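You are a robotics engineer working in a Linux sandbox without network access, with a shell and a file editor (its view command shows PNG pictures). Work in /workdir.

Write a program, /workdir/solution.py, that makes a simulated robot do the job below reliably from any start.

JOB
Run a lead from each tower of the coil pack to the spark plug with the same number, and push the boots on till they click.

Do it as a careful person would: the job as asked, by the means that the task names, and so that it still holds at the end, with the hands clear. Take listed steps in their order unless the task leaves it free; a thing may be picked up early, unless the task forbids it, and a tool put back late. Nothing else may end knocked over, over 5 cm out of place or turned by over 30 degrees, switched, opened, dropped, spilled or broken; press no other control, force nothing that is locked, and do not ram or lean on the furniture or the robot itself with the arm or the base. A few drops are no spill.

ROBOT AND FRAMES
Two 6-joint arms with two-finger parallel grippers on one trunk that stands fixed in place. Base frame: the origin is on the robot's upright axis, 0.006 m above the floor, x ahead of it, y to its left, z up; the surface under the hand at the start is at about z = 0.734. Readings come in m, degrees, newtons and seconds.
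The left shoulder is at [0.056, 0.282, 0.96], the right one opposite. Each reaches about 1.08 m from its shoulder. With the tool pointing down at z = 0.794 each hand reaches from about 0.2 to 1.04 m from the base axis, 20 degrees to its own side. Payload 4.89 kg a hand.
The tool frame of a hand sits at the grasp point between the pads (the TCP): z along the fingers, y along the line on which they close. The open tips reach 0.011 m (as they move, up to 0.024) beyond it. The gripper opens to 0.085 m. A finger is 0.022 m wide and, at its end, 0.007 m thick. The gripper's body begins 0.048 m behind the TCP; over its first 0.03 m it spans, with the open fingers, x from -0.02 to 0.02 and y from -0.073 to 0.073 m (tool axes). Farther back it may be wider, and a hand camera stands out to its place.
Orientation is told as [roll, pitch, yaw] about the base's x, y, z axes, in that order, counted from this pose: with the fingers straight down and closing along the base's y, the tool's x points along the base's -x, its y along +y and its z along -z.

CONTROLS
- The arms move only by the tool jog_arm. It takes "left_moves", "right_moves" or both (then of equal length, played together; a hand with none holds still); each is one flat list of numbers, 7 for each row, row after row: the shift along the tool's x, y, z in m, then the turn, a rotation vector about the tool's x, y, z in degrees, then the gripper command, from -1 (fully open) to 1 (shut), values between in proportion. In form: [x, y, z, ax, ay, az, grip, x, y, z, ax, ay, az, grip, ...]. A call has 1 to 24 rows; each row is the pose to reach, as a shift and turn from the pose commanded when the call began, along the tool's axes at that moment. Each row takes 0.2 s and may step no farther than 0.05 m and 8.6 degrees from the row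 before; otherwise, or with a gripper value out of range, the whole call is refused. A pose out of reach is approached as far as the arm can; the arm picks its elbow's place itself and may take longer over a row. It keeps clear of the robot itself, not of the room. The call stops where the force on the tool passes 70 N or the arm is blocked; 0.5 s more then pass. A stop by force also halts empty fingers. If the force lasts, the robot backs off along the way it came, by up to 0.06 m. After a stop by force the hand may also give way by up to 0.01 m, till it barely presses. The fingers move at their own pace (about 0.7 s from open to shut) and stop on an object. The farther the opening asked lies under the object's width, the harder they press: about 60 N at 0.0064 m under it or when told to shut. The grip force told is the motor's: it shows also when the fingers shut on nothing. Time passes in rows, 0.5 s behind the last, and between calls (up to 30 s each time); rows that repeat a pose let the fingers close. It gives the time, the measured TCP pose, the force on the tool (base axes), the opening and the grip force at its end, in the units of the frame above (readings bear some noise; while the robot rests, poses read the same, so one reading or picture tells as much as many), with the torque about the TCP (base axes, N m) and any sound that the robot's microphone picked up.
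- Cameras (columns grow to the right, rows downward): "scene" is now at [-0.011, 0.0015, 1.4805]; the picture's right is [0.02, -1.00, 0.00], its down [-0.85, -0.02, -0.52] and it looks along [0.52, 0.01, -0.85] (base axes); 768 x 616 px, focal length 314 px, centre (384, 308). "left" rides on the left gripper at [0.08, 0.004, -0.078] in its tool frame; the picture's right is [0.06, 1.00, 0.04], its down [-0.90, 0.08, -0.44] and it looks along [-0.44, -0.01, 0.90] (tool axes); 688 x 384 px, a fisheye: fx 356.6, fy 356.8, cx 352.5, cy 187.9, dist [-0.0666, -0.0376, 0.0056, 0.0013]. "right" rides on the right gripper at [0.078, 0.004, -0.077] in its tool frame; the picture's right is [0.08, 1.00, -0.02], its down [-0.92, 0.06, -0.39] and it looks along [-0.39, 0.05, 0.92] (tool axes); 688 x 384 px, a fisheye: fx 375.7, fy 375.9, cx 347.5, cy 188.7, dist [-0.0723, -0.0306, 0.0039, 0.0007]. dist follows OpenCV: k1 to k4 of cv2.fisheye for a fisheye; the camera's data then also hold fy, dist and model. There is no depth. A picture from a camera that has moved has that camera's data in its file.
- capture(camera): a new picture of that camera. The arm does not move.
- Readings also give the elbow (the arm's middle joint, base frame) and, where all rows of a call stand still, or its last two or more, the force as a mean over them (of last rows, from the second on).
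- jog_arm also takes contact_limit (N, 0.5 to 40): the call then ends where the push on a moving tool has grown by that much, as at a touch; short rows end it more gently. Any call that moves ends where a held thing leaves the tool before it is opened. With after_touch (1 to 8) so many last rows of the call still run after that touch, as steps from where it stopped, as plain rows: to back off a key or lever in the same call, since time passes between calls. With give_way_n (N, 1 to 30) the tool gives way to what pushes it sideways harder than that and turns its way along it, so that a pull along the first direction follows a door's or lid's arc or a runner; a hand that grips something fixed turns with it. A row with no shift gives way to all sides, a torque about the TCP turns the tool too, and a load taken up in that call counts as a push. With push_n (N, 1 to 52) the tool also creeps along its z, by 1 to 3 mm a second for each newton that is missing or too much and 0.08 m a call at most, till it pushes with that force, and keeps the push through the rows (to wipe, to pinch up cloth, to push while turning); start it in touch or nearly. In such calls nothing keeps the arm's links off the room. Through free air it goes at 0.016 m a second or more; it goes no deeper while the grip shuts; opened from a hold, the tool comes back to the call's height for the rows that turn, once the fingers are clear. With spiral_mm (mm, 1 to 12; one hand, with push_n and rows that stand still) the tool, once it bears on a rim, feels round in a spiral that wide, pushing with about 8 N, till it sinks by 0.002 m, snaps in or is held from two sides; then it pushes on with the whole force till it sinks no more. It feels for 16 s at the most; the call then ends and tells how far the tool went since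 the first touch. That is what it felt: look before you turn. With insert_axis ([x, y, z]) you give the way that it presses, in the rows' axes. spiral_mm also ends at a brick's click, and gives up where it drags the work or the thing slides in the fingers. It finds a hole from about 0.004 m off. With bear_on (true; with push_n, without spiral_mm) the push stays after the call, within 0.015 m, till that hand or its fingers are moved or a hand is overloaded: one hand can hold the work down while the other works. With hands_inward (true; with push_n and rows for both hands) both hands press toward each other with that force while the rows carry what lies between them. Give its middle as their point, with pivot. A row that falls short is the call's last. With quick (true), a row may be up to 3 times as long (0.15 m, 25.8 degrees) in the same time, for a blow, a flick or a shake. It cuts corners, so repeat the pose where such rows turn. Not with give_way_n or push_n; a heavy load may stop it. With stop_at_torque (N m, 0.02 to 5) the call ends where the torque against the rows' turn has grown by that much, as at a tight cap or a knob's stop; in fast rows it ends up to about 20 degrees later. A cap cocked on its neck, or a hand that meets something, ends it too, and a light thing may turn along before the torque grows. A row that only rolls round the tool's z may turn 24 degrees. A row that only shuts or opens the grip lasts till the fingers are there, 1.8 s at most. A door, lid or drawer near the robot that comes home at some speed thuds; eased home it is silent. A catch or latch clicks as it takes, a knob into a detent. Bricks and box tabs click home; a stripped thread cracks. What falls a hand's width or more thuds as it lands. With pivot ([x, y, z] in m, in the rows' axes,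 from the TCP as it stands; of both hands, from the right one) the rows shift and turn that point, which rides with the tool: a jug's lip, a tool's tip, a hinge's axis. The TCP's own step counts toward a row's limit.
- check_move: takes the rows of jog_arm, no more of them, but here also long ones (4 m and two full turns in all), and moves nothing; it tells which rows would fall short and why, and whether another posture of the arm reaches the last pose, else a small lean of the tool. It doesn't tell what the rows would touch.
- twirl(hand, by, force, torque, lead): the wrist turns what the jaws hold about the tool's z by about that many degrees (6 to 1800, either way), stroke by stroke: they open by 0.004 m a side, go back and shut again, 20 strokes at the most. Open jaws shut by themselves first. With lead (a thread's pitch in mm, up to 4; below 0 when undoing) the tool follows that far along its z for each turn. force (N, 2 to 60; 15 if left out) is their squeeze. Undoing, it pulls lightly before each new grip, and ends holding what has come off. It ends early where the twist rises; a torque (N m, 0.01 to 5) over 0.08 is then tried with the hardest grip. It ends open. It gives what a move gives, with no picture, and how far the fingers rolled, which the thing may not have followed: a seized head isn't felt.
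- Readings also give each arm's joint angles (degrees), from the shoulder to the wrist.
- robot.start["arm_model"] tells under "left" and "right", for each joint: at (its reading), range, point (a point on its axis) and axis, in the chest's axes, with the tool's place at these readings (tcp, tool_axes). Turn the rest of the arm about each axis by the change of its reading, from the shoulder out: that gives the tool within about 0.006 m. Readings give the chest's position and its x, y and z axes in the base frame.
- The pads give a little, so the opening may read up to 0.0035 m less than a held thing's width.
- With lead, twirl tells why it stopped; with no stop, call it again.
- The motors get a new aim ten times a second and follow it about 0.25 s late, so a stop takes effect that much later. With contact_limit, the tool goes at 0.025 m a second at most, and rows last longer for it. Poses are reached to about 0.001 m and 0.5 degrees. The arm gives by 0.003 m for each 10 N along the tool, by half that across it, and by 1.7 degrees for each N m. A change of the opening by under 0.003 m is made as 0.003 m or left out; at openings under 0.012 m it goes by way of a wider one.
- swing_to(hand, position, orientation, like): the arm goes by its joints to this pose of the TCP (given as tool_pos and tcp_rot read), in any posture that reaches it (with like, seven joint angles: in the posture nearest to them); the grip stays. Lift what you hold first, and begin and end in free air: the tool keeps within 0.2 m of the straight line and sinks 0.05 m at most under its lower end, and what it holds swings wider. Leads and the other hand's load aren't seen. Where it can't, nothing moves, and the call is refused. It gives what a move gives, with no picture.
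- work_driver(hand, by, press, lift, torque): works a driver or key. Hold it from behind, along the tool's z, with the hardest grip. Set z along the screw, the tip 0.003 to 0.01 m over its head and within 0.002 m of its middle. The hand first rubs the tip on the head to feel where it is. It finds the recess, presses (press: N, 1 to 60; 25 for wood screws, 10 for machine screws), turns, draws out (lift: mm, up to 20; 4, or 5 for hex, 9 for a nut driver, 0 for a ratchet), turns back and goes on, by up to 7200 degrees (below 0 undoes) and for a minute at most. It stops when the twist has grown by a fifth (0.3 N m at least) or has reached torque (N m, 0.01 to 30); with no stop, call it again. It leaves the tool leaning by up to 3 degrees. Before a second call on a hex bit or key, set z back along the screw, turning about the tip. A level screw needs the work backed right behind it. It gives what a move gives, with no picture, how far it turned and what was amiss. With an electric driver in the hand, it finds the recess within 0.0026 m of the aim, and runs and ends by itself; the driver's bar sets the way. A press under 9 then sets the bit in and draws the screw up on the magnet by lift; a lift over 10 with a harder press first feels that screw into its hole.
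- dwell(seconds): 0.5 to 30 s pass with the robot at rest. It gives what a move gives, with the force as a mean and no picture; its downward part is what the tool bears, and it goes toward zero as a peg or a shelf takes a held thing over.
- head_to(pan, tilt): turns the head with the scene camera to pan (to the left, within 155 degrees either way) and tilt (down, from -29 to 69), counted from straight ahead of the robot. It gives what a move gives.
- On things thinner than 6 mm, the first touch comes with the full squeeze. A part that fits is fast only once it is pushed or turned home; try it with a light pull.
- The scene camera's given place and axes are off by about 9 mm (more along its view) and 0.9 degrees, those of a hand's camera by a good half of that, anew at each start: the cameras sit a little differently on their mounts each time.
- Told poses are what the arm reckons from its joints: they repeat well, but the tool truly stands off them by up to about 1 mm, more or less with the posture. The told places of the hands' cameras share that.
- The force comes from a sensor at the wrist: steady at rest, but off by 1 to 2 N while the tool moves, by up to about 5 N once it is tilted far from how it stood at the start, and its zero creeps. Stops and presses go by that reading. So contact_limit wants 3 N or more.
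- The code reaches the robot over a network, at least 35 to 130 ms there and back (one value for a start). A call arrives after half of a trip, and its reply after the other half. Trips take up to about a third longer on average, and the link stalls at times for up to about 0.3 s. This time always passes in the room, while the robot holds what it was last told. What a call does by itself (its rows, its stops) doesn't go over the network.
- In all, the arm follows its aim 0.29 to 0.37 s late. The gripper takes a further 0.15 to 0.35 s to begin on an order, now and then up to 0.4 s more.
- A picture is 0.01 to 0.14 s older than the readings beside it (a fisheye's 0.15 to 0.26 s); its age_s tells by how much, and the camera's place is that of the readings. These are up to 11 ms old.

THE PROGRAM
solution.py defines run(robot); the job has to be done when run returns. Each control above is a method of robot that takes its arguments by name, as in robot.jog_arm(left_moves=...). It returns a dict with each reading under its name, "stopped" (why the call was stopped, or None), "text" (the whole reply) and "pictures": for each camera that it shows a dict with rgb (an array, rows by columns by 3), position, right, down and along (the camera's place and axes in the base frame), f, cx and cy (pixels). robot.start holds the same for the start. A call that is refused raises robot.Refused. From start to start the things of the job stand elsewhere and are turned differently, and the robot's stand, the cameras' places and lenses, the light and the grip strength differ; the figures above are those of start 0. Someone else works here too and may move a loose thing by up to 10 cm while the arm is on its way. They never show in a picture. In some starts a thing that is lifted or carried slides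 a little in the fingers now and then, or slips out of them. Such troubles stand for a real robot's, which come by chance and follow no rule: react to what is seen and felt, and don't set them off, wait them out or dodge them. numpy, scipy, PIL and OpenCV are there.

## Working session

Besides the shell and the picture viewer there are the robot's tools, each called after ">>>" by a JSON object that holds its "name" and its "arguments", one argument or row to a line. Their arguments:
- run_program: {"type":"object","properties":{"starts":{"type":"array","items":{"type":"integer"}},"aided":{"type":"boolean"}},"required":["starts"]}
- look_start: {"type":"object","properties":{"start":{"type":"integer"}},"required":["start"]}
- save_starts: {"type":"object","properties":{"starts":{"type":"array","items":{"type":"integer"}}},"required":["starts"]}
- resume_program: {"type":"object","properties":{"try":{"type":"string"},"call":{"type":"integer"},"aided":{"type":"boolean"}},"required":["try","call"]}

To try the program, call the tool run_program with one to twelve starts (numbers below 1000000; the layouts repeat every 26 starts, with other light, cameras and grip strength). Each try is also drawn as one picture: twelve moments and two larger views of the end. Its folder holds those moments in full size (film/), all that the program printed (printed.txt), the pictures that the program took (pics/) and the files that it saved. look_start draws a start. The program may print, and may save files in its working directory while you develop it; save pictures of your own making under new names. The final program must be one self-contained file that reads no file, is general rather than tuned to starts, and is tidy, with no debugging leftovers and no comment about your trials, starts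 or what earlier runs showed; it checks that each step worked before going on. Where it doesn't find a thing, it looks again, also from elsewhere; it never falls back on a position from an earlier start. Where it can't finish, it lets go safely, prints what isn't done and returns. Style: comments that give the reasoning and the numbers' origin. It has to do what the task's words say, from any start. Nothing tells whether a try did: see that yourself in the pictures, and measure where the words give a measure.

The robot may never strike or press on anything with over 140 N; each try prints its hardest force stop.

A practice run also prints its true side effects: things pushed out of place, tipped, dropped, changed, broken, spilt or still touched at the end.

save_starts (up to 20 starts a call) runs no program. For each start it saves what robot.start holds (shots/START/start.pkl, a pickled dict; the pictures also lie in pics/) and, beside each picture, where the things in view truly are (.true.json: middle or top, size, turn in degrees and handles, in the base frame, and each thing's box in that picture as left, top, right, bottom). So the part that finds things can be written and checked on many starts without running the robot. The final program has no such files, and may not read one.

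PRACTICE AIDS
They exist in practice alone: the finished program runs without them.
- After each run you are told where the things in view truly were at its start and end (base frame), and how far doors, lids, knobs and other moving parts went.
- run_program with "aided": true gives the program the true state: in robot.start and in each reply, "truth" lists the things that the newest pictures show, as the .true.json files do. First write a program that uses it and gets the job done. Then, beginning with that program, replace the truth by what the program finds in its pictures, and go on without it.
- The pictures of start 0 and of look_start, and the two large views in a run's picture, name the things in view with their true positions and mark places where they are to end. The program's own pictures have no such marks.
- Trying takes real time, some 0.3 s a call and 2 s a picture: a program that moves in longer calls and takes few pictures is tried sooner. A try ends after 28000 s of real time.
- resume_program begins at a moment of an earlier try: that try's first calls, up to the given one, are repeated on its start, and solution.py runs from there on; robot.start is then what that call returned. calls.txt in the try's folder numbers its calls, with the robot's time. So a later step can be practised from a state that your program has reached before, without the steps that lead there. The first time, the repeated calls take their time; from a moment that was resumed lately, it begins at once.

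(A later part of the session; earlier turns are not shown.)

```bash
cd /workdir && cat parts/60_work.py
```

```text
# ---------------------------------------------------------------------------------------------
# The work
# ---------------------------------------------------------------------------------------------

# Views are {hand: (eye, tilt, yaw)}. The labels are seen from steep to flat, for their depth.
LABEL_VIEWS = [{"left": ((x, aside, z), tilt, 0),
                "right": ((x, ROW_MIDDLE["right"] - aside / 2, z), tilt, 0)}
               for x, aside, z, tilt in ((-0.12, 0.0, 0.31, 33), (-0.17, 0.05, 0.26, 50),
                                         (-0.21, -0.04, 0.21, 63))]
# Low and turned views set a camera's own shift and turn apart from the bench's height.
CALIBRATION_VIEWS = [{hand: ((x, MIDDLE + SIDE[hand] * out, z), tilt, SIDE[hand] * yaw)
                      for hand in HANDS}
                     for x, out, z, tilt, yaw in ((-0.25, 0.22, 0.17, 10, 0),
                                                  (-0.20, 0.33, 0.19, 25, -45),
                                                  (-0.16, 0.30, 0.28, 10, 90),
                                                  (-0.20, 0.25, 0.19, 35, 90))]
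# Each spot of the bench shows in six pictures or more, from as many angles across the cables.
SURVEY_VIEWS = [{hand: ((x, MIDDLE + SIDE[hand] * out, 0.33), tilt, 0) for hand in HANDS}
                for x, out, tilt in ((-0.07, 0.24, -8), (-0.13, 0.33, 2), (-0.19, 0.22, 10),
                                     (-0.25, 0.35, 18), (-0.31, 0.30, 25), (-0.37, 0.22, 32))]
# If those leave nothing to be done, a second look goes under the engine and farther out.
SEARCH_VIEWS = [{hand: ((x, MIDDLE + SIDE[hand] * out, z), tilt, 0) for hand in HANDS}
                for x, out, z, tilt in ((-0.30, 0.17, 0.22, 45), (-0.24, 0.28, 0.22, 35),
                                        (-0.30, 0.48, 0.30, 22), (-0.20, 0.52, 0.30, 10),
                                        (-0.10, 0.48, 0.30, -5))]
TRAVEL_HEIGHT = 0.20    # of the TCP: the finger tips then clear the cylinder head
CARRY_HEIGHT = 0.117    # a held boot, 17 mm lower, then clears the leads that are already fitted
SET_DOWN = 0.088        # this much lower, it is 3 mm off the bench


class Fitter:
    def __init__(self, robot):
        self.rig = Rig(robot)
        self.posts = {}         # (hand, number): where that post leaves its face
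        self.edges = None       # x of the bench's front edge, y of its right end
        self.tried = set()      # the posts that a boot has been brought to
        self.fast = set()       # the posts whose boot has clicked on and stood a pull
        self.on_posts = {}      # post: the boot that the last survey saw on it
        self.misses = []        # places where a hand has taken hold in vain
        self.strangers = []     # places of pairs of boots that a pull showed not to be joined
        self.held = {}          # hand: the boot in it, in tool axes
        self.leads = []         # all leads of the last survey
        self.cable_ends = {}    # hand: where that boot's cable was seen to begin when it was taken

    # ----- looking -----

    def set_up(self):
        """Find the engine, calibrate, and read the labels. Returns the pictures of a survey."""
        rig = self.rig
        for pan, tilt in ((None, None), (12, 48), (-12, 52), (25, 60), (0, 42)):
            rig.origin, rig.axes = np.zeros(3), np.eye(3)
            # Straight ahead of the shoulders and high up, the hands hide none of the bench.
            rig.travel({hand: (np.array([0.45, 0.42 * SIDE[hand], 1.15]), tool_axes())
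                        for hand in HANDS})
            if pan is not None:
                rig.robot.head_to(pan=pan, tilt=tilt)
                rig.rest()
            score, origin, yaw = find_engine(rig.picture("scene"))
            if score < 0.25:
                continue
            rig.shift_frame(origin, yaw)
            labels, turned, survey = map(self.pictures, (LABEL_VIEWS, CALIBRATION_VIEWS, SURVEY_VIEWS))
            bare = calibrate(rig, labels + turned + survey)
            if bare is not None and self.find_posts(labels):
                # The patches that were matched lie at least 12 mm inside the bench's edges.
                self.edges = np.percentile((bare - rig.origin) @ rig.axes, 1, axis=0)[:2] - 0.012
                return survey
        raise GiveUp("the plugs and towers were not found")

    def find_posts(self, raws):
        """Each hand measures the row that it will serve, so that its own errors cancel."""
        for hand, reach, swing in (("left", 0.07, 9), ("right", 0.03, 0)):
            cameras = [self.rig.corrected(raw) for raw in raws if raw.name == hand]
            pose = fit_labels(hand, cameras, search_labels(hand, cameras, reach, swing))
            numbers = None if pose is None else read_numbers(hand, cameras[1:], pose)
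            if numbers is None:
                return False
            if hand == "left":
                self.rig.shift_frame(pose[:3] * (1, 1, 0), pose[3])
                pose = pose * (0, 0, 1, 0, 1)
            for number, label in zip(numbers, row_of_labels(*pose)):
                self.posts[hand, number] = label - LABEL_OVER_POST[hand] * Z
            print(f"{POST_NAME[hand]}s from left to right: {numbers}")
        return True

    def pictures(self, views):
        return [raw for view in views for raw in self.rig.look(view)]

    def survey(self, raws):
        """The Scene that these pictures show."""
        rig = self.rig
        bench = BenchMap([rig.corrected(raw) for raw in raws],
                         {hand: rig.clear_view(hand, FULL_OPEN) for hand in HANDS})
        self.on_posts = {post: boot for post in self.tried
                         if (boot := bench.boot_on(self.posts[post]))}
        whole = [number for number in DIGITS
                 if all((hand, number) in self.on_posts for hand in HANDS)]
        boots = [boot for boot in bench.find_boots()
                 if not any(other.covers(boot.centre) for other in self.on_posts.values())]
        boots += [boot for (_, number), boot in self.on_posts.items() if number not in whole]
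        fitted, loose = find_leads(bench, boots, [[self.on_posts[hand, number] for hand in HANDS]
                                                  for number in whole], self.are_strangers)
        for lead in fitted + loose:
            lead.age = max((old.age + 1 for old in self.leads if lead.shares_a_boot_with(old)),
                           default=0)
        self.leads = fitted + loose
        return Scene(rig, self.posts, self.edges, bench.cable_points(), dict(zip(whole, fitted)),
                     loose, self.misses)

    def are_strangers(self, a, b):
        return any(norm(pair - order).max() < 0.03 for pair in self.strangers
                   for order in ([a.centre, b.centre], [b.centre, a.centre]))

    def look_in_hand(self, hand):
        """A picture of what the fingers hold, with the camera's pose in tool axes."""
        camera = self.rig.mount(hand)
        camera.rgb = self.rig.raw_picture(hand).rgb
        return camera

    def measure_hold(self, hand, boot):
        """Note how a boot that was just taken lies in the fingers, which have set it square.

        It still lies on the bench, so its height is known; one picture couldn't tell that.
        """
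        rig, camera = self.rig, self.look_in_hand(hand)
        boot = boot.in_frame(*rig.pose(hand))
        guess = Boot(boot.centre * (1, 0, 1), boot.axis * (1, 0, 1), boot.size)
        boot, found = fit_boot(guess, [(camera, rig.clear_view(hand, rig.width(hand)))],
                               (0.003, 0.0005, 0.0001, 0.01, 0.05, 0.02), (0.003, 0.001))
        log("in hand", hand, boot.centre, boot.axis, round(boot.size, 3), round(found, 2))
        self.held[hand] = boot if found > 0.6 else guess
        self.cable_ends[hand] = cable_end(camera, self.held[hand])

    def has_slid(self, hand):
        """Whether the boot has moved in the fingers since. Its black mouth hardly shows against
        the engine, but its orange cable does, to within a millimetre."""
        shift = cable_end(self.look_in_hand(hand), self.held[hand]) - self.cable_ends[hand]
        log("shift", hand, round(shift * 1e3, 1))
        return abs(shift) > 0.0017

    # ----- taking hold and letting go -----

    def holds(self, hand):
        return abs(self.rig.width(hand) - 2 * BOOT_RADIUS) < 0.004

    def aside(self, hand, point):
        """A pose for an idle hand that leaves the other one the middle of the bench and a point."""
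        out = max(SIDE[hand] * (point[1] - MIDDLE) + 0.45, 0.5)
        return self.rig.within_reach(hand, np.array([-0.16, MIDDLE + SIDE[hand] * out, 0.26]),
                                     tool_axes())

    def come_down(self, near, poses):
        """Lower the hands till they touch. A stop comes 0.3 s late, so from `near` on they creep."""
        if self.rig.move(near, 0.005, contact_limit=7):
            self.rig.move(poses, 0.002, contact_limit=6)

    def take(self, grips):
        """Come down on the grips {hand: Grip} and shut the fingers; True if all have a hold."""
        failed = self.reach_for(grips)
        if not failed:
            self.rig.set_opening(dict.fromkeys(grips, 0.0))
            log("widths", [self.rig.width(h) for h in grips], [self.rig.force(h) for h in grips])
            failed = [hand for hand, grip in grips.items()
                      if not (self.holds(hand) if grip.boot else 0.003 < self.rig.width(hand) < 0.009)]
        self.misses += [grips[hand].point for hand in failed]
        if failed: log("MISS", failed)
        return not failed

    def reach_for(self, grips):
        """Bring the open fingers round what they are to take. Returns the hands that failed to."""
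        rig = self.rig
        goals = {}
        for hand, grip in grips.items():
            rig.opening[hand] = grip.opening
            goals[hand] = rig.within_reach(hand, *grip.pose(TRAVEL_HEIGHT - grip.position[2]), 0.003)
        for hand in set(HANDS) - set(grips):
            goals[hand] = self.aside(hand, grips[OTHER[hand]].point)
        if not (rig.travel(goals)
                and rig.move({hand: grip.pose(0.065) for hand, grip in grips.items()}, 0.03, 2)):
            return list(grips)
        for hand, grip in grips.items():
            if grip.boot and grip.boot not in self.on_posts.values():
                # Someone may have moved the lead since the survey.
                view = (rig.picture(hand), rig.clear_view(hand, grip.opening))
                boot, found = fit_boot(grip.boot, [view], (0.003, 0.003, 0.0002, 0.1, 0.01, 0.003),
                                       (0.005, 0.002))
                log("hover", hand, boot.centre - grip.boot.centre, round(found, 2))
                if found < 0.55:
                    return [hand]
                yaw = grip.yaw + wrap(heading(boot.axis) - heading(grip.boot.axis))
                grips[hand] = Grip(hand, boot.centre, yaw, grip.tilt, boot)
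        self.come_down(*({hand: grip.pose(lift) for hand, grip in grips.items()} for lift in (0.02, 0)))
        # A touch stops both hands; the reason given names the one that felt it.
        short = [hand for hand, grip in grips.items() if norm(rig.pose(hand)[0] - grip.position) > 0.003]
        return [hand for hand in short if hand in str(rig.reply["stopped"])] or short

    def rise(self, heights, step):
        """Draw the hands back along their fingers till they are at least at {hand: height}."""
        rig = self.rig
        lifts = {hand: height - rig.pose(hand)[0][2] for hand, height in heights.items()}
        goals = {hand: drawn_back(*rig.pose(hand), lift) for hand, lift in lifts.items() if lift > 0.01}
        if goals:
            rig.move(goals, step)

    def let_go(self):
        """Release whatever is held, and go up to where the open fingers hide little.

        At first the fingers open only a little, so as to shove nothing. But a bent cable can then
        wedge its boot askew between the pads, so they open wide once they are a boot's height up.
        """
        rig = self.rig
        shut = [hand for hand in HANDS if rig.opening[hand] == 0]
        if shut:
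            rig.set_opening({hand: rig.width(hand) + 0.01 for hand in shut})
            self.rise({hand: rig.pose(hand)[0][2] + 2 * BOOT_RADIUS for hand in shut}, 0.009)
            rig.set_opening(dict.fromkeys(shut, RELEASE_OPEN))
        self.held = {}
        self.rise(dict.fromkeys(HANDS, CARRY_HEIGHT), 0.015)
        self.rise(dict.fromkeys(HANDS, TRAVEL_HEIGHT), 0.04)
        rig.opening = dict.fromkeys(HANDS, FULL_OPEN)
        rig.travel({hand: rig.within_reach(hand, np.array([-0.14, MIDDLE + 0.26 * SIDE[hand], 0.22]),
                                           tool_axes()) for hand in HANDS})

    def to_height(self, hands, height, limit):
        """Raise or lower the hands on the spot, till they meet more than `limit` (N)."""
        poses = {hand: self.rig.pose(hand) for hand in hands}
        return self.rig.move({hand: (np.r_[position[:2], height], axes) for hand, (position, axes)
                              in poses.items()}, 0.005, contact_limit=limit)

    def draw_out(self, scene, lead, zone):
        """Draw a lead held by both hands toward the robot, till it is out of a zone."""
        rig = self.rig
        ways = {hand: scene.way_out(lead, zone, hand) for hand in HANDS}
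        return not any(ways.values()) or rig.move(
            {hand: (rig.pose(hand)[0] - way * X, rig.pose(hand)[1]) for hand, way in ways.items()},
            0.005, contact_limit=15)

    def lift(self, scene, lead):
        """Raise a lead by both hands, out from under the posts and the fitted leads."""
        if scene.under_posts.clearance(lead.line).min() < 0.025 and not (
                self.to_height(HANDS, 0.042, 15) and self.draw_out(scene, lead, scene.under_posts)):
            return False
        # Fitted leads give way upward, so the lead needn't be swept low over the loose ones.
        return self.to_height(HANDS, CARRY_HEIGHT, 15) \
            and (not scene.trapped(lead) or self.draw_out(scene, lead, scene.covered))

    def set_down(self, hands):
        """Lower what the hands hold where they are, but no nearer than 0.04 m to the bench's edge."""
        rig = self.rig
        poses = {hand: (np.maximum(position, (self.edges[0] + 0.04, -1, 0)), axes)
                 for hand, (position, axes) in zip(hands, map(rig.pose, hands))}
        rig.move(poses, 0.01)
        poses = {hand: (np.r_[position[:2], CARRY_HEIGHT - SET_DOWN], axes)
                 for hand, (position, axes) in poses.items()}
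        self.come_down(raised(poses, 0.02), poses)

    def lay_out(self, place, length):
        """Hoist a lead by one end till it hangs free, and lay it down straight in a Place."""
        rig, ((hand, (position, axes)),) = self.rig, place.poses.items()
        start, other = rig.pose(hand), OTHER[hand]
        # The hand will go outward about as far as it comes down, so the loose end is never pushed.
        sweep = (length - 0.03) * SIDE[hand] * place.direction
        top = rig.within_reach(hand, position - sweep + length * Z, axes)
        self.rise({other: TRAVEL_HEIGHT}, 0.03)
        rig.travel({other: self.aside(other, top[0])})
        # Going up toward the lead's middle peels it off the bench, with little dragging.
        above = np.array([-0.19, start[0][1] - SIDE[hand] * length / 4, top[0][2]])
        free = rig.move({hand: rig.within_reach(hand, above, start[1])}, 0.02, contact_limit=12)
        if free:
            rig.travel({hand: top}, step=0.015)
        rig.move(raised(place.poses, 0.025) if free else {hand: start}, 0.012)
        self.set_down([hand])
        return free

    def move_lead(self, scene, step):
        """Carry, hoist or drag the lead that is held; False if it got caught on the way."""
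        rig, (action, lead, grips, place) = self.rig, step
        if action == "hoist":
            return self.lay_out(place, lead.whole().true_length)
        if action == "drag":
            lifted = {hand: grip.pose(0.025) for hand, grip in grips.items()}
            moved = rig.move(lifted, 0.005, contact_limit=12) \
                and rig.move(raised(place.poses, 0.02), 0.005, contact_limit=12)
            self.set_down(grips)
        else:
            moved = self.lift(scene, lead) \
                and rig.move(raised(place.poses, SET_DOWN), 0.01, contact_limit=15)
            self.put_down(lead.true_length)
        return moved

    def put_down(self, length):
        """Set a lead down on the spot, or before the fitted ones if it hangs from one hand only."""
        hands = [hand for hand in HANDS
                 if self.rig.opening[hand] == 0 and self.rig.width(hand) > 0.003]
        if len(hands) == 2:
            self.set_down(hands)
        elif hands:
            hand, = hands
            pose = self.stretched_poses(length, -0.22, MIDDLE + 0.12 * SIDE[hand])[hand]
            self.lay_out(Place(0.0, raised({hand: pose}, -SET_DOWN), Y), length)

    # ----- fitting a lead -----

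    def tool_pose_for(self, hand, mouth, yaw=0.0):
        """The tool pose that holds the boot level along `yaw`, with its mouth at this place."""
        boot = self.held[hand]
        axes = tool_axes(pitch=-np.degrees(np.arcsin(boot.axis[2])), yaw=yaw)
        return mouth - axes @ boot.mouth, axes

    def stretched_poses(self, length, x, y):
        """Tool poses that hold a lead along the engine, its middle at x, y, with 25 mm of slack."""
        half = length / 2 + BOOT_HALF - 0.0125
        poses = {hand: (np.array([x, y + SIDE[hand] * half, CARRY_HEIGHT]),
                        tool_axes(yaw=90 * SIDE[hand])) for hand in HANDS}
        if x < -0.13 and min(self.rig.reach_margin(hand, *poses[hand]) for hand in HANDS) < 0.01:
            return self.stretched_poses(length, x + 0.01, y)
        return poses

    def joined(self):
        """Draw the hands apart till the cable is taut: only then does the other hand feel it."""
        rig = self.rig
        home = rig.pose("left")
        apart = unit(home[0] - rig.pose("right")[0])
        idle = rig.force("right")
        rig.nudge("left", 0.012 * apart, rows=2)
        for _ in range(10):
            if not rig.nudge("left", 0.004 * apart):
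                break
            log("pull", round(norm(rig.pose("left")[0] - rig.pose("right")[0]), 4), rig.force("right") - idle)
            if (rig.force("right") - idle) @ apart > 2.0:
                break
        taut = (rig.force("right") - idle) @ apart > 2.0
        rig.move({"left": home}, 0.02)
        return taut

    def fit_lead(self, scene, step):
        """Plug in the lead that is held, or else put it down; False if it got caught on the way."""
        rig, lead, number = self.rig, step.lead, scene.number_for(step.lead)
        for hand, grip in step.grips.items():
            self.measure_hold(hand, grip.boot)
        if not self.lift(scene, lead):
            self.put_down(lead.true_length)
            return False
        back = {hand: rig.pose(hand) for hand in HANDS}
        middle = np.mean([self.posts[hand, number][1] for hand in HANDS])
        free = rig.travel(self.stretched_poses(lead.true_length, -0.18, middle),
                          step=0.015, contact_limit=15)
        if free and self.joined():
            if self.plug_in(number):
                return True
            place = scene.room_for(lead, step.grips, scene.covered)
            back = raised(place.poses, SET_DOWN) if place else back
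        elif free and all(map(self.holds, HANDS)):
            print("these two boots are not on one lead")
            self.strangers.append(np.array([position - (CARRY_HEIGHT - BOOT_RADIUS) * Z
                                            for position, _ in back.values()]))
        print("putting the lead down to take it anew")
        if self.to_height(HANDS, CARRY_HEIGHT, 15) and all(map(self.holds, HANDS)):
            rig.travel(back, step=0.015, contact_limit=15)
        self.put_down(lead.true_length)
        return free

    def plug_in(self, number):
        """Start both held boots on their posts, then push them home.

        If that fails, the boots still held are drawn off again, and the answer is False.
        """
        rig = self.rig

        def before_tips(gap):
            return {hand: self.tool_pose_for(hand, self.posts[hand, number] - (POST_TIP + gap) * X)
                    for hand in HANDS}

        # The hands turn toward the engine at a distance from it, and come down just before the tips.
        if not (rig.travel({hand: rig.within_reach(hand, *pose) for hand, pose
                            in raised(before_tips(0.06), 0.04).items()}, step=0.015)
                and rig.move(raised(before_tips(0.01), 0.04), 0.015)
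                and rig.move(before_tips(0.01), 0.005, contact_limit=12)
                and rig.move(before_tips(0.005), 0.005, 2)):
            return False
        if not all(map(self.holds, HANDS)) or any(map(self.has_slid, HANDS)):
            print("a boot has slid in the fingers")
            return False
        idle = {hand: rig.load(hand) for hand in HANDS}
        self.tried |= {(hand, number) for hand in HANDS}
        self.fast -= {(hand, number) for hand in HANDS}
        if all(self.start_boot(hand, number, idle[hand]) for hand in HANDS) \
                and all(self.seat(hand, number, idle[hand]) for hand in HANDS):
            return True
        # A lead that won't come off again is safe to leave; the next survey shows what it needs.
        return not all(self.draw_back(hand, number, idle[hand]) for hand in HANDS if self.holds(hand))

    def depth(self, hand, number):
        """How far the held boot's mouth is past the post's tip."""
        position, axes = self.rig.pose(hand)
        return (position + axes @ self.held[hand].mouth - self.posts[hand, number])[0] + POST_TIP

    def advance(self, hand, by, idle):
        """Push on by a step; returns the push (N). `idle` is the load that the hand bore in the air.

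        Side forces, and torque that cocks the boot on the post, would only add friction. So the
        hand yields to them by about what the arm gives: 0.2 mm for each N, 1.5 degrees for each N m.
        """
        rig = self.rig
        force, torque = rig.load(hand) - idle
        torque -= np.cross(rig.pose(hand)[1] @ self.held[hand].centre, force)
        rig.nudge(hand, np.r_[by, np.clip(force[1:] * (0.00015, 0.00025), -0.002, 0.002)],
                  np.clip(torque * (0, 1.5, 1.5), -0.6, 0.6))
        return (idle - rig.load(hand))[0, 0]

    def start_boot(self, hand, number, idle):
        """Slip the boot 12 mm over the post. Its height is least sure, so that is varied if it jams."""
        rig, before_tip = self.rig, self.posts[hand, number] - (POST_TIP + 0.004) * X
        for rise in (0.0, 0.003, -0.003, 0.006, -0.006):
            if rise:
                rig.nudge(hand, -(self.depth(hand, number) + 0.011) * X, rows=3)
                rig.move({hand: self.tool_pose_for(hand, before_tip + rise * Z)}, 0.004)
            push = 0.0
            while push < 14 and self.holds(hand) and not rig.reply["stopped"]:
                push = self.advance(hand, 0.004, idle)
                log("start", hand, round(self.depth(hand, number) * 1e3, 1), (rig.load(hand) - idle).ravel().round(2), ((rig.pose(hand)[0] + rig.pose(hand)[1] @ self.held[hand].mouth - before_tip)[1:] * 1e3).round(1))
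                if self.depth(hand, number) > 0.011:
                    return self.holds(hand)
            if not self.holds(hand):
                break
        return False

    def seat(self, hand, number, idle):
        """Push a started boot till it clicks; True if it did, and then stands a light pull."""
        rig = self.rig
        clicks, push = rig.clicks, 0.0
        for _ in range(40):
            # The click comes up to 2 mm short of the seat, so one more step follows it. Far past
            # the seat it is the fingers that slide. The arm gives 0.15 mm for each N, so steps
            # are cut to stay under the 70 N at which the robot would stop by itself.
            last = rig.clicks > clicks
            push = self.advance(hand, min(0.0025, (67 - push) * 0.00015), idle)
            log("seat", hand, round(self.depth(hand, number) * 1e3, 1), (rig.load(hand) - idle).ravel().round(2))
            if last or rig.reply["stopped"] or self.depth(hand, number) > SEAT_DEPTH + 0.006:
                break
        rig.relax(hand)
        log("seated", hand, rig.clicks - clicks, round(push), round(self.depth(hand, number) * 1e3, 1), (rig.load(hand) - idle).ravel().round(2))
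        if rig.clicks == clicks:
            return False
        depth = self.depth(hand, number)
        for _ in range(10):
            pull = -self.advance(hand, -0.001, idle)
            if self.depth(hand, number) < depth - 0.003:
                break
            if pull > 3:
                self.fast.add((hand, number))
                print(f"{POST_NAME[hand]} {number}: click heard; the boot stands a pull of {pull:.0f} N")
                break
        rig.relax(hand)
        return (hand, number) in self.fast

    def draw_back(self, hand, number, idle, depth=-0.015):
        """Pull the held boot back to a depth, by default clear of the post; False if it won't come."""
        self.fast.discard((hand, number))
        for _ in range(40):
            if self.depth(hand, number) < depth:
                return self.holds(hand)
            pull = -self.advance(hand, -0.003, idle)
            log("back", hand, round(self.depth(hand, number) * 1e3, 1), round(pull))
            if pull > 55:
                break
        self.rig.relax(hand)
        return False

    def mend(self, hand, number):
        """Deal with a boot that is on its post, but without a click or without its other end."""
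        boot = self.on_posts[hand, number]
        if not self.take({hand: Grip(hand, boot.centre, 0.0, boot=boot)}):
            return
        self.held[hand], idle = boot.in_frame(*self.rig.pose(hand)), self.rig.load(hand)
        if (OTHER[hand], number) not in self.on_posts:
            if self.draw_back(hand, number, idle):
                self.put_down(CABLE_LENGTHS[1])
        # The catch begins 19 mm down the post; from before it, the boot will click anew.
        elif self.draw_back(hand, number, idle, 0.017):
            self.seat(hand, number, idle)

    # ----- the whole job -----

    def next_step(self, scene, impatient):
        """Do the one thing that the survey calls for; False if it shows nothing that can be done."""
        for hand, number in sorted(self.on_posts):
            if (hand, number) not in self.fast or (OTHER[hand], number) not in self.on_posts:
                log("mend", hand, number)
                self.mend(hand, number)
                return True
        step = scene.next_step(impatient)
        log("step", *([step.action, scene.loose.index(step.lead), [(h[0], g.point.round(3), round(g.yaw), [int(a) for a in g.tilt if any(g.tilt)], bool(g.boot)) for h, g in step.grips.items()], *([[(p.round(3)[:2], round(heading(-a[:, 0]))) for p, a in step.place.poses.values()], round(heading(step.place.direction))] if step.place else [])] if step else []))
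        if step and self.take(step.grips):
            if not (self.fit_lead if step.action == "fit" else self.move_lead)(scene, step):
                log("CAUGHT")
                self.misses += [grip.point for grip in step.grips.values()]
        return step is not None

    def undone(self):
        return [f"{POST_NAME[hand]} {number}" for number in DIGITS for hand in HANDS
                if (hand, number) not in self.fast.intersection(self.on_posts)]

    def work(self):
        scene = self.survey(self.set_up())
        fewest, idle_rounds, searches = len(self.undone()), 0, 0
        while self.undone():
            # Clearing a tangle takes up to ten rounds before the first lead goes on.
            if idle_rounds == 20:
                raise GiveUp("no headway")
            searches = 0 if self.next_step(scene, impatient=idle_rounds >= 13) else searches + 1
            if searches == 3:
                raise GiveUp("no lead was found that a hand can take")
            self.let_go()
            scene = self.survey(self.pictures(SURVEY_VIEWS + SEARCH_VIEWS * bool(searches)))
            idle_rounds = 0 if len(self.undone()) < fewest else idle_rounds + 1
            fewest = min(fewest, len(self.undone()))


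def run(robot):
    fitter = Fitter(robot)
    try:
        fitter.work()
        print("done: all four leads are clicked on at both ends")
    except (GiveUp, robot.Refused) as reason:
        print(f"not finished ({reason}); no boot is fast on: {', '.join(fitter.undone())}")
        fitter.let_go()
```

```bash
cd /workdir && cat parts/30_engine.py parts/35_labels.py parts/40_boots.py
```

```text
# ---------------------------------------------------------------------------------------------
# Finding the engine, calibrating the hand cameras, reading the labels
# ---------------------------------------------------------------------------------------------

BENCH_GUESS = 0.74      # base z of the bench to within about 1 cm; the calibration measures it


def log_colours(rgb, blur):
    """In logarithms, differences between pixels depend neither on exposure nor on colour cast."""
    return np.log(cv2.GaussianBlur(rgb.astype(np.float32), (0, 0), blur) + 12)


def find_engine(camera):
    """(score, origin, yaw) of the bench frame, from the head camera, good to about 2 cm.

    Every place and heading is tried against the pattern of four yellow labels over white plugs,
    with four white labels on black beside them. The true place scores over 0.3.
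    """
    cell = 0.004
    xs, ys = np.arange(0.3, 1.3, cell), np.arange(-0.9, 0.8, cell)
    red, green, blue = np.moveaxis(log_colours(camera.rgb, 0.8), -1, 0)

    def layer(image, height):
        return camera.sample(image, level_grid(xs, ys, BENCH_GUESS + height))

    def at(image, offset):
        shift = np.float32([[1, 0, offset[1] / cell], [0, 1, offset[0] / cell]])
        return cv2.warpAffine(image, shift, image.shape[::-1], borderMode=cv2.BORDER_REPLICATE,
                              flags=cv2.INTER_LINEAR | cv2.WARP_INVERSE_MAP)

    def beside(image, offset):
        return at(image, offset), at(image, -offset)

    def all_of(maps):
        return (np.min(maps, 0) + np.mean(maps, 0)) / 2

    label_height = POST_HEIGHT + LABEL_OVER_POST["left"]
    grey = (red + green + blue) / 3
    yellow = cv2.blur(layer(green - blue - np.maximum(red - green - 0.2, 0), label_height), (5, 3))
    white = layer(np.minimum(np.minimum(red, green), blue), POST_HEIGHT)
    upper, lower = cv2.blur(layer(grey, label_height), (5, 3)), layer(grey, POST_HEIGHT)
    best = (-np.inf, None, None)
    for yaw in range(-54, 55, 2):
        ahead, left = turn(yaw=yaw).T[:2]
        plug = white - np.maximum(*beside(white, 0.016 * left))
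        label = yellow - np.maximum(*beside(yellow, 0.03 * left)) + 0.3 * at(plug, -0.033 * ahead)
        plugs = all_of([at(label, k * ROW_PITCH["left"] * left) for k in (-1.5, -0.5, 0.5, 1.5)])
        tower = at(np.maximum(*beside(lower, 0.02 * left)), -0.012 * ahead)
        gap = np.minimum(*beside(upper, 0.02 * left)) - (upper + tower) / 2
        towers = all_of([at(gap, k * ROW_PITCH["right"] * left) for k in (-1, 0, 1)])
        # The camera's own error lets the coil pack appear up to 2 cm off beside the head.
        towers = at(cv2.dilate(towers, np.ones((11, 11))), ROW_MIDDLE["right"] * left)
        score = np.sqrt(np.maximum(plugs, 0) * np.maximum(towers, 0))
        i, j = np.unravel_index(score.argmax(), score.shape)
        if score[i, j] > best[0]:
            best = (score[i, j], np.array([xs[i], ys[j], BENCH_GUESS]), yaw)
    return best


def match_stains(cameras, clear, height, cell, search):
    """Pairs (camera, bench point, other camera, bench point) that show the same stain."""
    half = 12
    grid = level_grid(np.arange(-0.44, 0.02, cell), np.arange(-0.8, 0.5, cell), height)
    flats, quality = [], []
    for camera in cameras:
        pixels = camera.project(grid)
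        colours = read_pixels(log_colours(camera.rgb, 0.6), pixels)
        grey, redness = colours.mean(-1), colours[..., 0] - colours[..., 1]
        distance = norm(grid - camera.pos)
        # Use only bare bench (not dark, not orange), seen at less than 60 degrees' slant.
        bare = (read_pixels(clear[camera.name], pixels) > 0.99) & (camera.pos[2] > distance / 2)
        if bare.any():
            bare &= (grey > np.median(grey[bare]) - 0.7) & (redness < np.median(redness[bare]) + 0.3)
        bare = cv2.erode(bare.astype(np.uint8), np.ones((2 * half + 5,) * 2), borderValue=0)
        flats.append(cv2.GaussianBlur(grey, (0, 0), 0.8) - cv2.GaussianBlur(grey, (0, 0), 6))
        quality.append((bare / distance).astype(np.float32))
    pairs, wide = [], half + search
    for r in range(wide, grid.shape[0] - wide, half):
        for c in range(wide, grid.shape[1] - wide, half):
            here = np.array([q[r, c] for q in quality])
            nearest = here.argmax()
            patch = flats[nearest][r - half:r + half + 1, c - half:c + half + 1]
            for other in np.flatnonzero(here):
                if other != nearest:
                    area = flats[other][r - wide:r + wide + 1, c - wide:c + wide + 1]
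                    likeness, place = peak(cv2.matchTemplate(area, patch, cv2.TM_CCOEFF_NORMED))
                    if likeness > 0.7:
                        shift = np.r_[(place - search) * cell, 0]
                        pairs.append((nearest, grid[r, c], other, grid[r, c] + shift))
    return [np.array(column) for column in zip(*pairs)]


def calibrate(rig, raws):
    """Find how both hand cameras truly sit, and the bench's height; return points of bare bench.

    The told mounts are off by several mm, more than a boot forgives. A stain must lie at one place
    in all pictures; with the hands turned and tilted between them, that fixes all 13 unknowns.
    """
    clear = {hand: rig.clear_view(hand, FULL_OPEN) for hand in HANDS}
    told = [raw.in_frame(rig.origin, rig.axes) for raw in raws]

    def cameras_for(unknowns):
        errors = dict(zip(HANDS, unknowns[:12].reshape(2, 6)))
        return [camera.remounted(errors[camera.name]) for camera in told]

    def poses_for(unknowns):
        cameras = cameras_for(unknowns)
        return np.array([c.pos for c in cameras]), np.array([c.axes for c in cameras])

    def landing_points(unknowns, sights):
        places, axes = poses_for(unknowns)
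        points = []
        for index, own_rays in sights:
            rays = np.einsum("nij,nj->ni", axes[index], own_rays)
            points.append(places[index] + rays * (unknowns[12] - places[index, 2:]) / rays[:, 2:])
        return points

    def misfit(unknowns, sights):
        first, second = landing_points(unknowns, sights)
        return np.r_[(first - second)[:, :2].ravel() / 0.0004, unknowns / 0.01]

    unknowns = np.zeros(13)
    for cell, search in ((0.002, 16), (0.001, 4)):
        pairs = match_stains(cameras_for(unknowns), clear, unknowns[12], cell, search)
        if not pairs:
            return None
        places, axes = poses_for(unknowns)
        sights = [(index, np.einsum("nij,ni->nj", axes[index], points - places[index]))
                  for index, points in (pairs[:2], pairs[2:])]
        for loss in ("soft_l1", "cauchy"):
            unknowns = least_squares(misfit, unknowns, args=(sights,), loss=loss, x_scale=0.01,
                                     max_nfev=25).x
    first, second = landing_points(unknowns, sights)
    agree = norm(first - second) < 0.001
    if agree.sum() < 300 or agree.mean() < 0.6:
        return None
    rig.mount_error.update(zip(HANDS, unknowns[:12].reshape(2, 6)))
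    bench = rig.origin + first[agree] @ rig.axes.T
    rig.shift_frame(unknowns[12] * Z, 0.0)
    return bench


DIGITS = {1: ".##.. #.#.. ..#.. ..#.. ..#.. ..#.. #####",
          2: ".###. #...# ....# ...#. ..#.. .#... #####",
          3: ".###. #...# ....# ..##. ....# #...# .###.",
          4: "...#. ..##. .#.#. #..#. ##### ...#. ...#."}


def upright_grid(half_width, half_height, cell):
    """Offsets in a plane facing the robot, laid out as the rows and columns of a picture."""
    ups, lefts = (np.linspace(half, -half, round(2 * half / cell) + 1)
                  for half in (half_height, half_width))
    return ups[:, None, None] * Z + lefts[None, :, None] * Y


def row_of_labels(x, y, z, yaw, pitch):
    return np.array([x, y, z]) + np.outer([1.5, 0.5, -0.5, -1.5], turn(yaw=yaw)[:, 1]) * pitch


def label_images(hand, cameras):
    """Images in which the labels are bright: yellowness for the plugs, whiteness for the towers."""
    weights = np.float32([0, 1, -1] if hand == "left" else [0.1, 0.1, 0.2])
    return [log_colours(camera.rgb, 0.6) @ weights for camera in cameras]


def search_labels(hand, cameras, reach, swing):
    """The row's pose at which all four labels stand out from their surround in every picture."""
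    half = np.r_[0, LABEL_SIZE[hand]] / 2
    rim = np.array([(0, -1, -1), (0, -1, 0), (0, -1, 1), (0, 1, -1), (0, 1, 0), (0, 1, 1)])
    inner, outer = rim * (half - 0.003), rim * (half + (0, 0.004, -0.003))
    inner, outer = np.r_[inner, inner[[0, 2, 3, 5]]], np.r_[outer, (inner + 0.007 * rim * Z)[[0, 2, 3, 5]]]
    ticks = np.arange(-reach, reach, 0.003)
    shifts = level_grid(ticks, ticks, 0.0).reshape(-1, 1, 1, 3)
    images = label_images(hand, cameras)
    best = (-np.inf, None)
    for yaw in np.arange(-swing, swing + 0.1, 1.5):
        pose = np.array([0, ROW_MIDDLE[hand], POST_HEIGHT + LABEL_OVER_POST[hand], yaw,
                         ROW_PITCH[hand]])
        middles = shifts + row_of_labels(*pose)[:, None]
        score = sum(np.tanh(3 * (c.sample(image, middles + inner) - c.sample(image, middles + outer)))
                    for c, image in zip(cameras, images)).mean((1, 2))
        if score.max() > best[0]:
            best = (score.max(), pose + np.r_[shifts[score.argmax()].ravel(), 0, 0])
    return best[1]


def fit_labels(hand, cameras, pose):
    """The row's pose (x, y, z, yaw, pitch) from the labels' outlines; None if they disagree."""
    cell = 0.0005
    outside = np.max(np.abs(upright_grid(0.015, 0.015, cell)[..., 1:])
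                     - np.array(LABEL_SIZE[hand]) / 2, -1)
    outline = (-outside * np.exp(-(outside / 0.0015) ** 2)).astype(np.float32)
    window = upright_grid(0.023, 0.023, cell)
    images = label_images(hand, cameras)
    for _ in range(2):
        axes, pixels = turn(yaw=pose[3]), []
        for camera, image in zip(cameras, images):
            for middle in row_of_labels(*pose):
                score = cv2.matchTemplate(camera.sample(image, middle + window @ axes.T), outline,
                                          cv2.TM_CCOEFF)
                down, right = (peak(score)[1] - (len(score) - 1) / 2) * cell
                pixels.append(camera.project(middle - axes @ (0, right, down)))

        def misfit(guess):
            return np.ravel([c.project(row_of_labels(*guess)) for c in cameras]) - np.ravel(pixels)

        pose = least_squares(misfit, pose, loss="soft_l1", x_scale=(1, 1, 1, 300, 1)).x
    return pose if np.percentile(np.abs(misfit(pose)), 80) < 1.5 else None


def read_numbers(hand, cameras, pose):
    """The labels' numbers from left to right; None if they can't be read."""
    glyphs = np.array([[mark == "#" for mark in rows.replace(" ", "")] for rows in DIGITS.values()])
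    box = upright_grid(*np.array(LABEL_SIZE[hand]) * (0.24, 0.36), 0.0003) @ turn(yaw=pose[3]).T
    inks = []
    for middle in row_of_labels(*pose):
        grey = sum(camera.sample(camera.rgb, middle + box).mean(-1) for camera in cameras)
        inks.append(-cv2.resize(grey, (5, 7), interpolation=cv2.INTER_AREA).ravel())
    likeness = np.corrcoef(inks, glyphs)[:4, 4:]
    labels, digits = linear_sum_assignment(-likeness)
    return [int(digit) + 1 for digit in digits] if likeness[labels, digits].min() > 0.4 else None


# ---------------------------------------------------------------------------------------------
# Seeing boots and cables
# ---------------------------------------------------------------------------------------------

class Boot:
    """A cylinder that ends in a cone at the cable. Its axis points from that tail to the mouth."""
    RIMS = np.array([(x, radius * np.cos(angle), radius * np.sin(angle))
                     for x, radius in ((BOOT_HALF, 0.0084), (-0.0163, 0.0084), (-BOOT_HALF, 0.0052))
                     for angle in np.linspace(0, 2 * np.pi, 32, endpoint=False)])

    def __init__(self, centre, axis, size=1.0):
        self.centre, self.axis, self.size = np.asarray(centre, float), unit(axis), size
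        side = unit(np.cross(Z, self.axis))
        self.axes = np.column_stack([self.axis, side, np.cross(self.axis, side)])
        self.mouth, self.tail = self.place(np.outer((1, -1), BOOT_HALF * X))

    def place(self, own_points):
        return self.centre + self.size * own_points @ self.axes.T

    def changed(self, change):
        """Shifted along, across and up, swung and tipped (radians), and grown by these six."""
        return Boot(self.centre + self.axes @ change[:3], self.axes @ (1, *change[3:5]),
                    self.size + change[5])

    def in_frame(self, origin, axes):
        return Boot((self.centre - origin) @ axes, self.axis @ axes, self.size)

    def covers(self, centres):
        """Whether boots with these centres would take up this one's place."""
        own = (centres - self.centre) @ self.axes
        return np.all(np.abs(own) < (0.04, 0.013, 0.025), axis=-1)

    def outline(self, camera):
        """Points round the silhouette, in the boot's own axes, and its outward normals there."""
        pixels = camera.project(self.place(self.RIMS))
        hull = cv2.convexHull(pixels.astype(np.float32), returnPoints=False).ravel()
        hull = np.r_[hull, hull[0]]
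        sides = np.diff(pixels[hull], axis=0)
        run = np.r_[0, np.cumsum(norm(sides))]
        marks = (np.arange(80) + 0.5) / 80 * run[-1]
        points = np.column_stack([np.interp(marks, run, column) for column in self.RIMS[hull].T])
        return points, unit(sides[np.searchsorted(run, marks) - 1])[:, ::-1] * (1, -1)


def fit_boot(guess, views, freedom, searches):
    """Fit a boot's silhouette to the dark-to-bright edges in views of (camera, clear mask).

    `freedom` tells how far each of the six terms of Boot.changed may go, `searches` how far (m)
    edges are sought in each pass. Returns the boot and the share of its outline that was found.
    """
    if not views:
        return guess, 0.0
    greys = [log_colours(camera.rgb.mean(-1), 0.7) for camera, _ in views]
    change = np.zeros(6)

    def offsets(terms):
        boot = guess.changed(terms)
        return np.concatenate([((camera.project(boot.place(points)) - pixels) * normals).sum(-1)
                               for camera, points, pixels, normals in edges])

    for search in searches:
        edges, visible, boot = [], 0, guess.changed(change)
        for (camera, clear), grey in zip(views, greys):
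            points, normals = boot.outline(camera)
            pixels = camera.project(boot.place(points))
            per_metre = camera.focal[0] / max(norm(boot.centre - camera.pos), 0.05)
            steps = np.arange(-search * per_metre - 1, search * per_metre + 1, 0.25)
            across = pixels[:, None] + steps[:, None] * normals[:, None]
            rise = read_pixels(grey, across + normals[:, None]) \
                - read_pixels(grey, across - normals[:, None])
            rise *= read_pixels(clear, across) > 0.99
            seen = read_pixels(clear, pixels) > 0.99
            use = seen & (rise.max(1) > 0.1)
            visible += seen.sum()
            # Normals are scaled so that offsets count in halves of a millimetre.
            edges.append((camera, points[use], across[use, rise[use].argmax(1)],
                          normals[use] / (per_metre * 0.0005)))
        change = least_squares(lambda terms: np.r_[np.arcsinh(offsets(terms) * 2) / 2, terms / freedom],
                               change, x_scale=freedom, loss="soft_l1", max_nfev=15).x
    return guess.changed(change), (np.abs(offsets(change)) < 2.5).sum() / max(visible, 25)


def cable_end(camera, boot):
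    """How far behind a boot's tail its cable is seen to begin: the sharpest rise in redness."""
    marks = np.arange(-0.015, 0.015, 0.0002)
    strip = boot.tail - marks[:, None, None] * boot.axis + np.outer((-0.001, 0, 0.001), Y)
    redness = camera.sample(log_colours(camera.rgb, 1.5), strip).mean(1) @ (1, -0.5, -0.5)
    return marks[4 + np.argmax(redness[8:] - redness[:-8])]


@functools.cache
def engine_boxes():
    """The cylinder head, its cover, the coil pack, the chart behind it, and the posts."""
    boxes = [((0.0, -0.172, 0.015), (0.14, 0.172, 0.112)),
             ((0.004, -0.16, 0.112), (0.14, 0.16, 0.165)),
             ((0.0, -0.402, 0.04), (0.06, -0.238, 0.103)),
             ((0.075, -0.7, 0.0), (0.3, -0.14, 0.285))]
    for hand in HANDS:
        for post in row_of_labels(0, ROW_MIDDLE[hand], POST_HEIGHT, 0, ROW_PITCH[hand]):
            boxes += [(post - (length, radius, radius), post + (0, radius, radius))
                      for length, radius in ((POST_TIP, 0.005), (POST_SEAT, 0.011))]
    return np.array(boxes)


class BenchMap:
    """Where cable and boots lie, and how high, from pictures taken all over the bench.

    At its true height a thing covers one place in every picture; at other heights the pictures
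    disagree. That also rids the map of the floor beyond the bench's edge.
    """
    CELL = 0.002
    CORNER = np.array([-0.44, -0.80])
    SHAPE = (260, 660)
    LEVELS = [0.003 * k for k in range(-1, 28)]

    def __init__(self, cameras, clear):
        self.cameras, self.clear = cameras, clear
        self.grid = level_grid(*(low + np.arange(count) * self.CELL
                                 for low, count in zip(self.CORNER, self.SHAPE)), 0.0)
        self.flats = [self._flatten(camera) for camera in cameras]
        self.orange, self.grey = np.zeros((2, len(self.LEVELS), *self.SHAPE), np.float32)
        for k, z in enumerate(self.LEVELS):
            votes, grey, views = cv2.split(sum(self._lift(camera, flat, z)
                                               for camera, flat in zip(cameras, self.flats)))
            views += 0.1
            self.grey[k] = grey / views
            # A single picture must not decide, so it counts for a third.
            self.orange[k] = np.maximum(votes, 0) / views * np.clip(views / 1.5 - 0.4, 0, 1)
        self.cable, self.height = self._from_above()

    def cells(self, points):
        return (np.asarray(points)[..., :2] - self.CORNER) / self.CELL

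    def read(self, layer, points):
        return read_pixels(layer, self.cells(points)[..., ::-1])

    def cable_points(self):
        return (self.grid + self.height[..., None] * Z)[self.cable > 0.5]

    def _flatten(self, camera):
        """The picture laid on the bench, as layers: its vote for cable, its grey, what it sees."""
        pixels = camera.project(self.grid)
        seen = (read_pixels(self.clear[camera.name], pixels) > 0.99).astype(np.float32)
        for low, high in engine_boxes():
            rays = box_points(low, high, 1.0) - camera.pos
            shadow = camera.pos + rays * camera.pos[2] / np.maximum(-rays[:, 2:], 0.02)
            cv2.fillConvexPoly(seen, cv2.convexHull(self.cells(shadow)[:, ::-1].astype(np.int32)), 0)
        colours = read_pixels(log_colours(camera.rgb, 0.8), pixels)
        bench = (seen > 0) & (self.grid[..., 0] > -0.3)
        if bench.any():
            colours -= np.median(colours[bench], axis=0)
        # Against the bench, cable is redder by 0.3 to 0.5 and a boot darker by 0.3 to 1.1.
        # Orange votes for cable and bare bench against it; a boot, which may hide it, abstains.
        grey = np.clip(colours.mean(-1), -1.2, 0.1)
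        orange = np.clip((colours @ np.float32([1, -0.5, -0.5]) - 0.11) / 0.12, 0, 1)
        bare = np.clip((grey + 0.6) / 0.3, 0.3, 1) * (1 - orange)
        return np.dstack([orange - bare, grey * (1 - orange), np.ones_like(seen)]) * seen[..., None]

    def _lift(self, camera, flat, z, back=False):
        """A flat picture as it falls on the level z instead: shrunk toward the camera's foot."""
        shrink = (1 - z / camera.pos[2]) ** (-1 if back else 1)
        row, column = self.cells(camera.pos) * (1 - shrink)
        return cv2.warpAffine(flat, np.array([[shrink, 0, column], [0, shrink, row]]),
                              self.SHAPE[::-1])

    def _from_above(self):
        """Cable and its height as maps.

        Sight lines to different cables also meet in empty air. So a place counts only if, from
        some camera, no likelier place lies on its sight line; the bench's level wins a tie.
        """
        likely = {z: cv2.GaussianBlur(level, (0, 0), 1.0) * (1 - 2 * abs(z - 0.003))
                  for z, level in zip(self.LEVELS, self.orange)}
        unexplained = [(flat[..., 0] > 0) * (1 - functools.reduce(np.maximum, (
            self._lift(camera, likely[z], z, back=True) for z in self.LEVELS)))
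            for camera, flat in zip(self.cameras, self.flats)]
        likeliest = functools.reduce(np.maximum, likely.values()) + 1e-6
        cable, height, weights = np.zeros((3, *self.SHAPE), np.float32)
        for z, orange in zip(self.LEVELS, self.orange):
            rival = 1 - np.max([self._lift(camera, rest, z)
                                for camera, rest in zip(self.cameras, unexplained)], 0)
            orange = orange * np.clip(2 - (rival - likely[z]) / 0.1, 0, 1)
            weight = (likely[z] / likeliest) ** 16 * (orange + 0.01) + 1e-9
            cable += weight * orange
            height += weight * z
            weights += weight
        return cable / weights, height / weights

    def find_boots(self):
        """Dark bars of a boot's size that continue a cable, confirmed by their outlines."""
        tails = self.cable_points()
        tails[:, 2] = np.maximum(tails[:, 2], BOOT_RADIUS)
        body = level_grid(np.arange(0.014, 0.053, 0.006), [-0.006, 0.006], 0.0).reshape(-1, 3)
        rim = np.r_[body * (1, 2.2, 1), level_grid([0.06], [-0.006, 0.0, 0.006], 0.0)[0]]
        body = np.r_[body, np.outer([0.005, 0.008, 0.011, 0.05], X)]
        guesses = []
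        for yaw in range(0, 360, 10):
            axes = turn(yaw=yaw)
            ends = tails[(self.read(self.cable, tails - 0.006 * axes[:, 0]) > 0.4)
                         & (self.read(self.cable, tails + 0.016 * axes[:, 0]) < 0.5)]
            contrast = self._mean_of(self.grey, ends, rim @ axes.T) \
                - self._mean_of(self.grey, ends, body @ axes.T)
            guesses += [(value, *(end + (BOOT_HALF + 0.001) * axes[:, 0]), *axes[:, 0])
                        for value, end in zip(contrast, ends) if value > 0.2]
        guesses = np.reshape(sorted(guesses, reverse=True), (-1, 7))
        fits = []
        while len(guesses) and len(fits) < 40:
            guess = Boot(guesses[0, 1:4], guesses[0, 4:])
            fits.append(fit_boot(guess, self.views_of(guess), (0.004,) * 3 + (0.2, 0.2, 0.01),
                                 (0.005, 0.002)))
            fits[-1][0].info = (guesses[0, 0], fits[-1][1])
            guesses = guesses[~(guess.covers(guesses[:, 1:4]) & (guesses[:, 4:] @ guess.axis > 0))]
        boots = []
        for boot, found in sorted(fits, key=lambda fit: -fit[1]):
            if found > 0.7 and abs(boot.size - 1) < 0.13 \
                    and not any(other.covers(boot.centre) for other in boots):
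                boots.append(boot)
        return boots

    def boot_on(self, post):
        """The boot that sits on a post, fully or part of the way; None if there is none.

        Black on the dark engine, it is told by where its cable ends on the post's axis.
        """
        tails = post - np.outer(POST_SEAT + 2 * BOOT_HALF + np.arange(-6, 26) / 1000, X)
        stretch = np.outer(np.arange(1, 7) / 1000, X)
        step = np.max([self._mean_of(self.orange, tails + aside, -stretch)
                       - self._mean_of(self.orange, tails + aside, stretch)
                       for aside in box_points((0, -0.002, -0.002), (0, 0.002, 0.002), 0.002)], 0)
        log("on post", post, tails[step.argmax()][0].round(3), step.max().round(2))
        return Boot(tails[step.argmax()] + BOOT_HALF * X, X) if step.max() > 0.35 else None

    def _mean_of(self, volume, places, offsets):
        points = places[:, None] + offsets
        level = np.interp(points[..., 2], self.LEVELS, np.arange(len(self.LEVELS)))
        return ndimage.map_coordinates(volume, [level, *np.moveaxis(self.cells(points), -1, 0)],
                                       order=1).mean(1)

    def views_of(self, boot):
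        """The pictures that show most of a boot."""
        views = []
        for camera, flat in zip(self.cameras, self.flats):
            rays = np.linspace(boot.tail, boot.mouth, 8) - camera.pos
            if self.read(flat, camera.pos - rays * camera.pos[2] / rays[:, 2:])[:, 2].mean() > 0.6:
                views.append((camera, self.clear[camera.name]))
        return views
```

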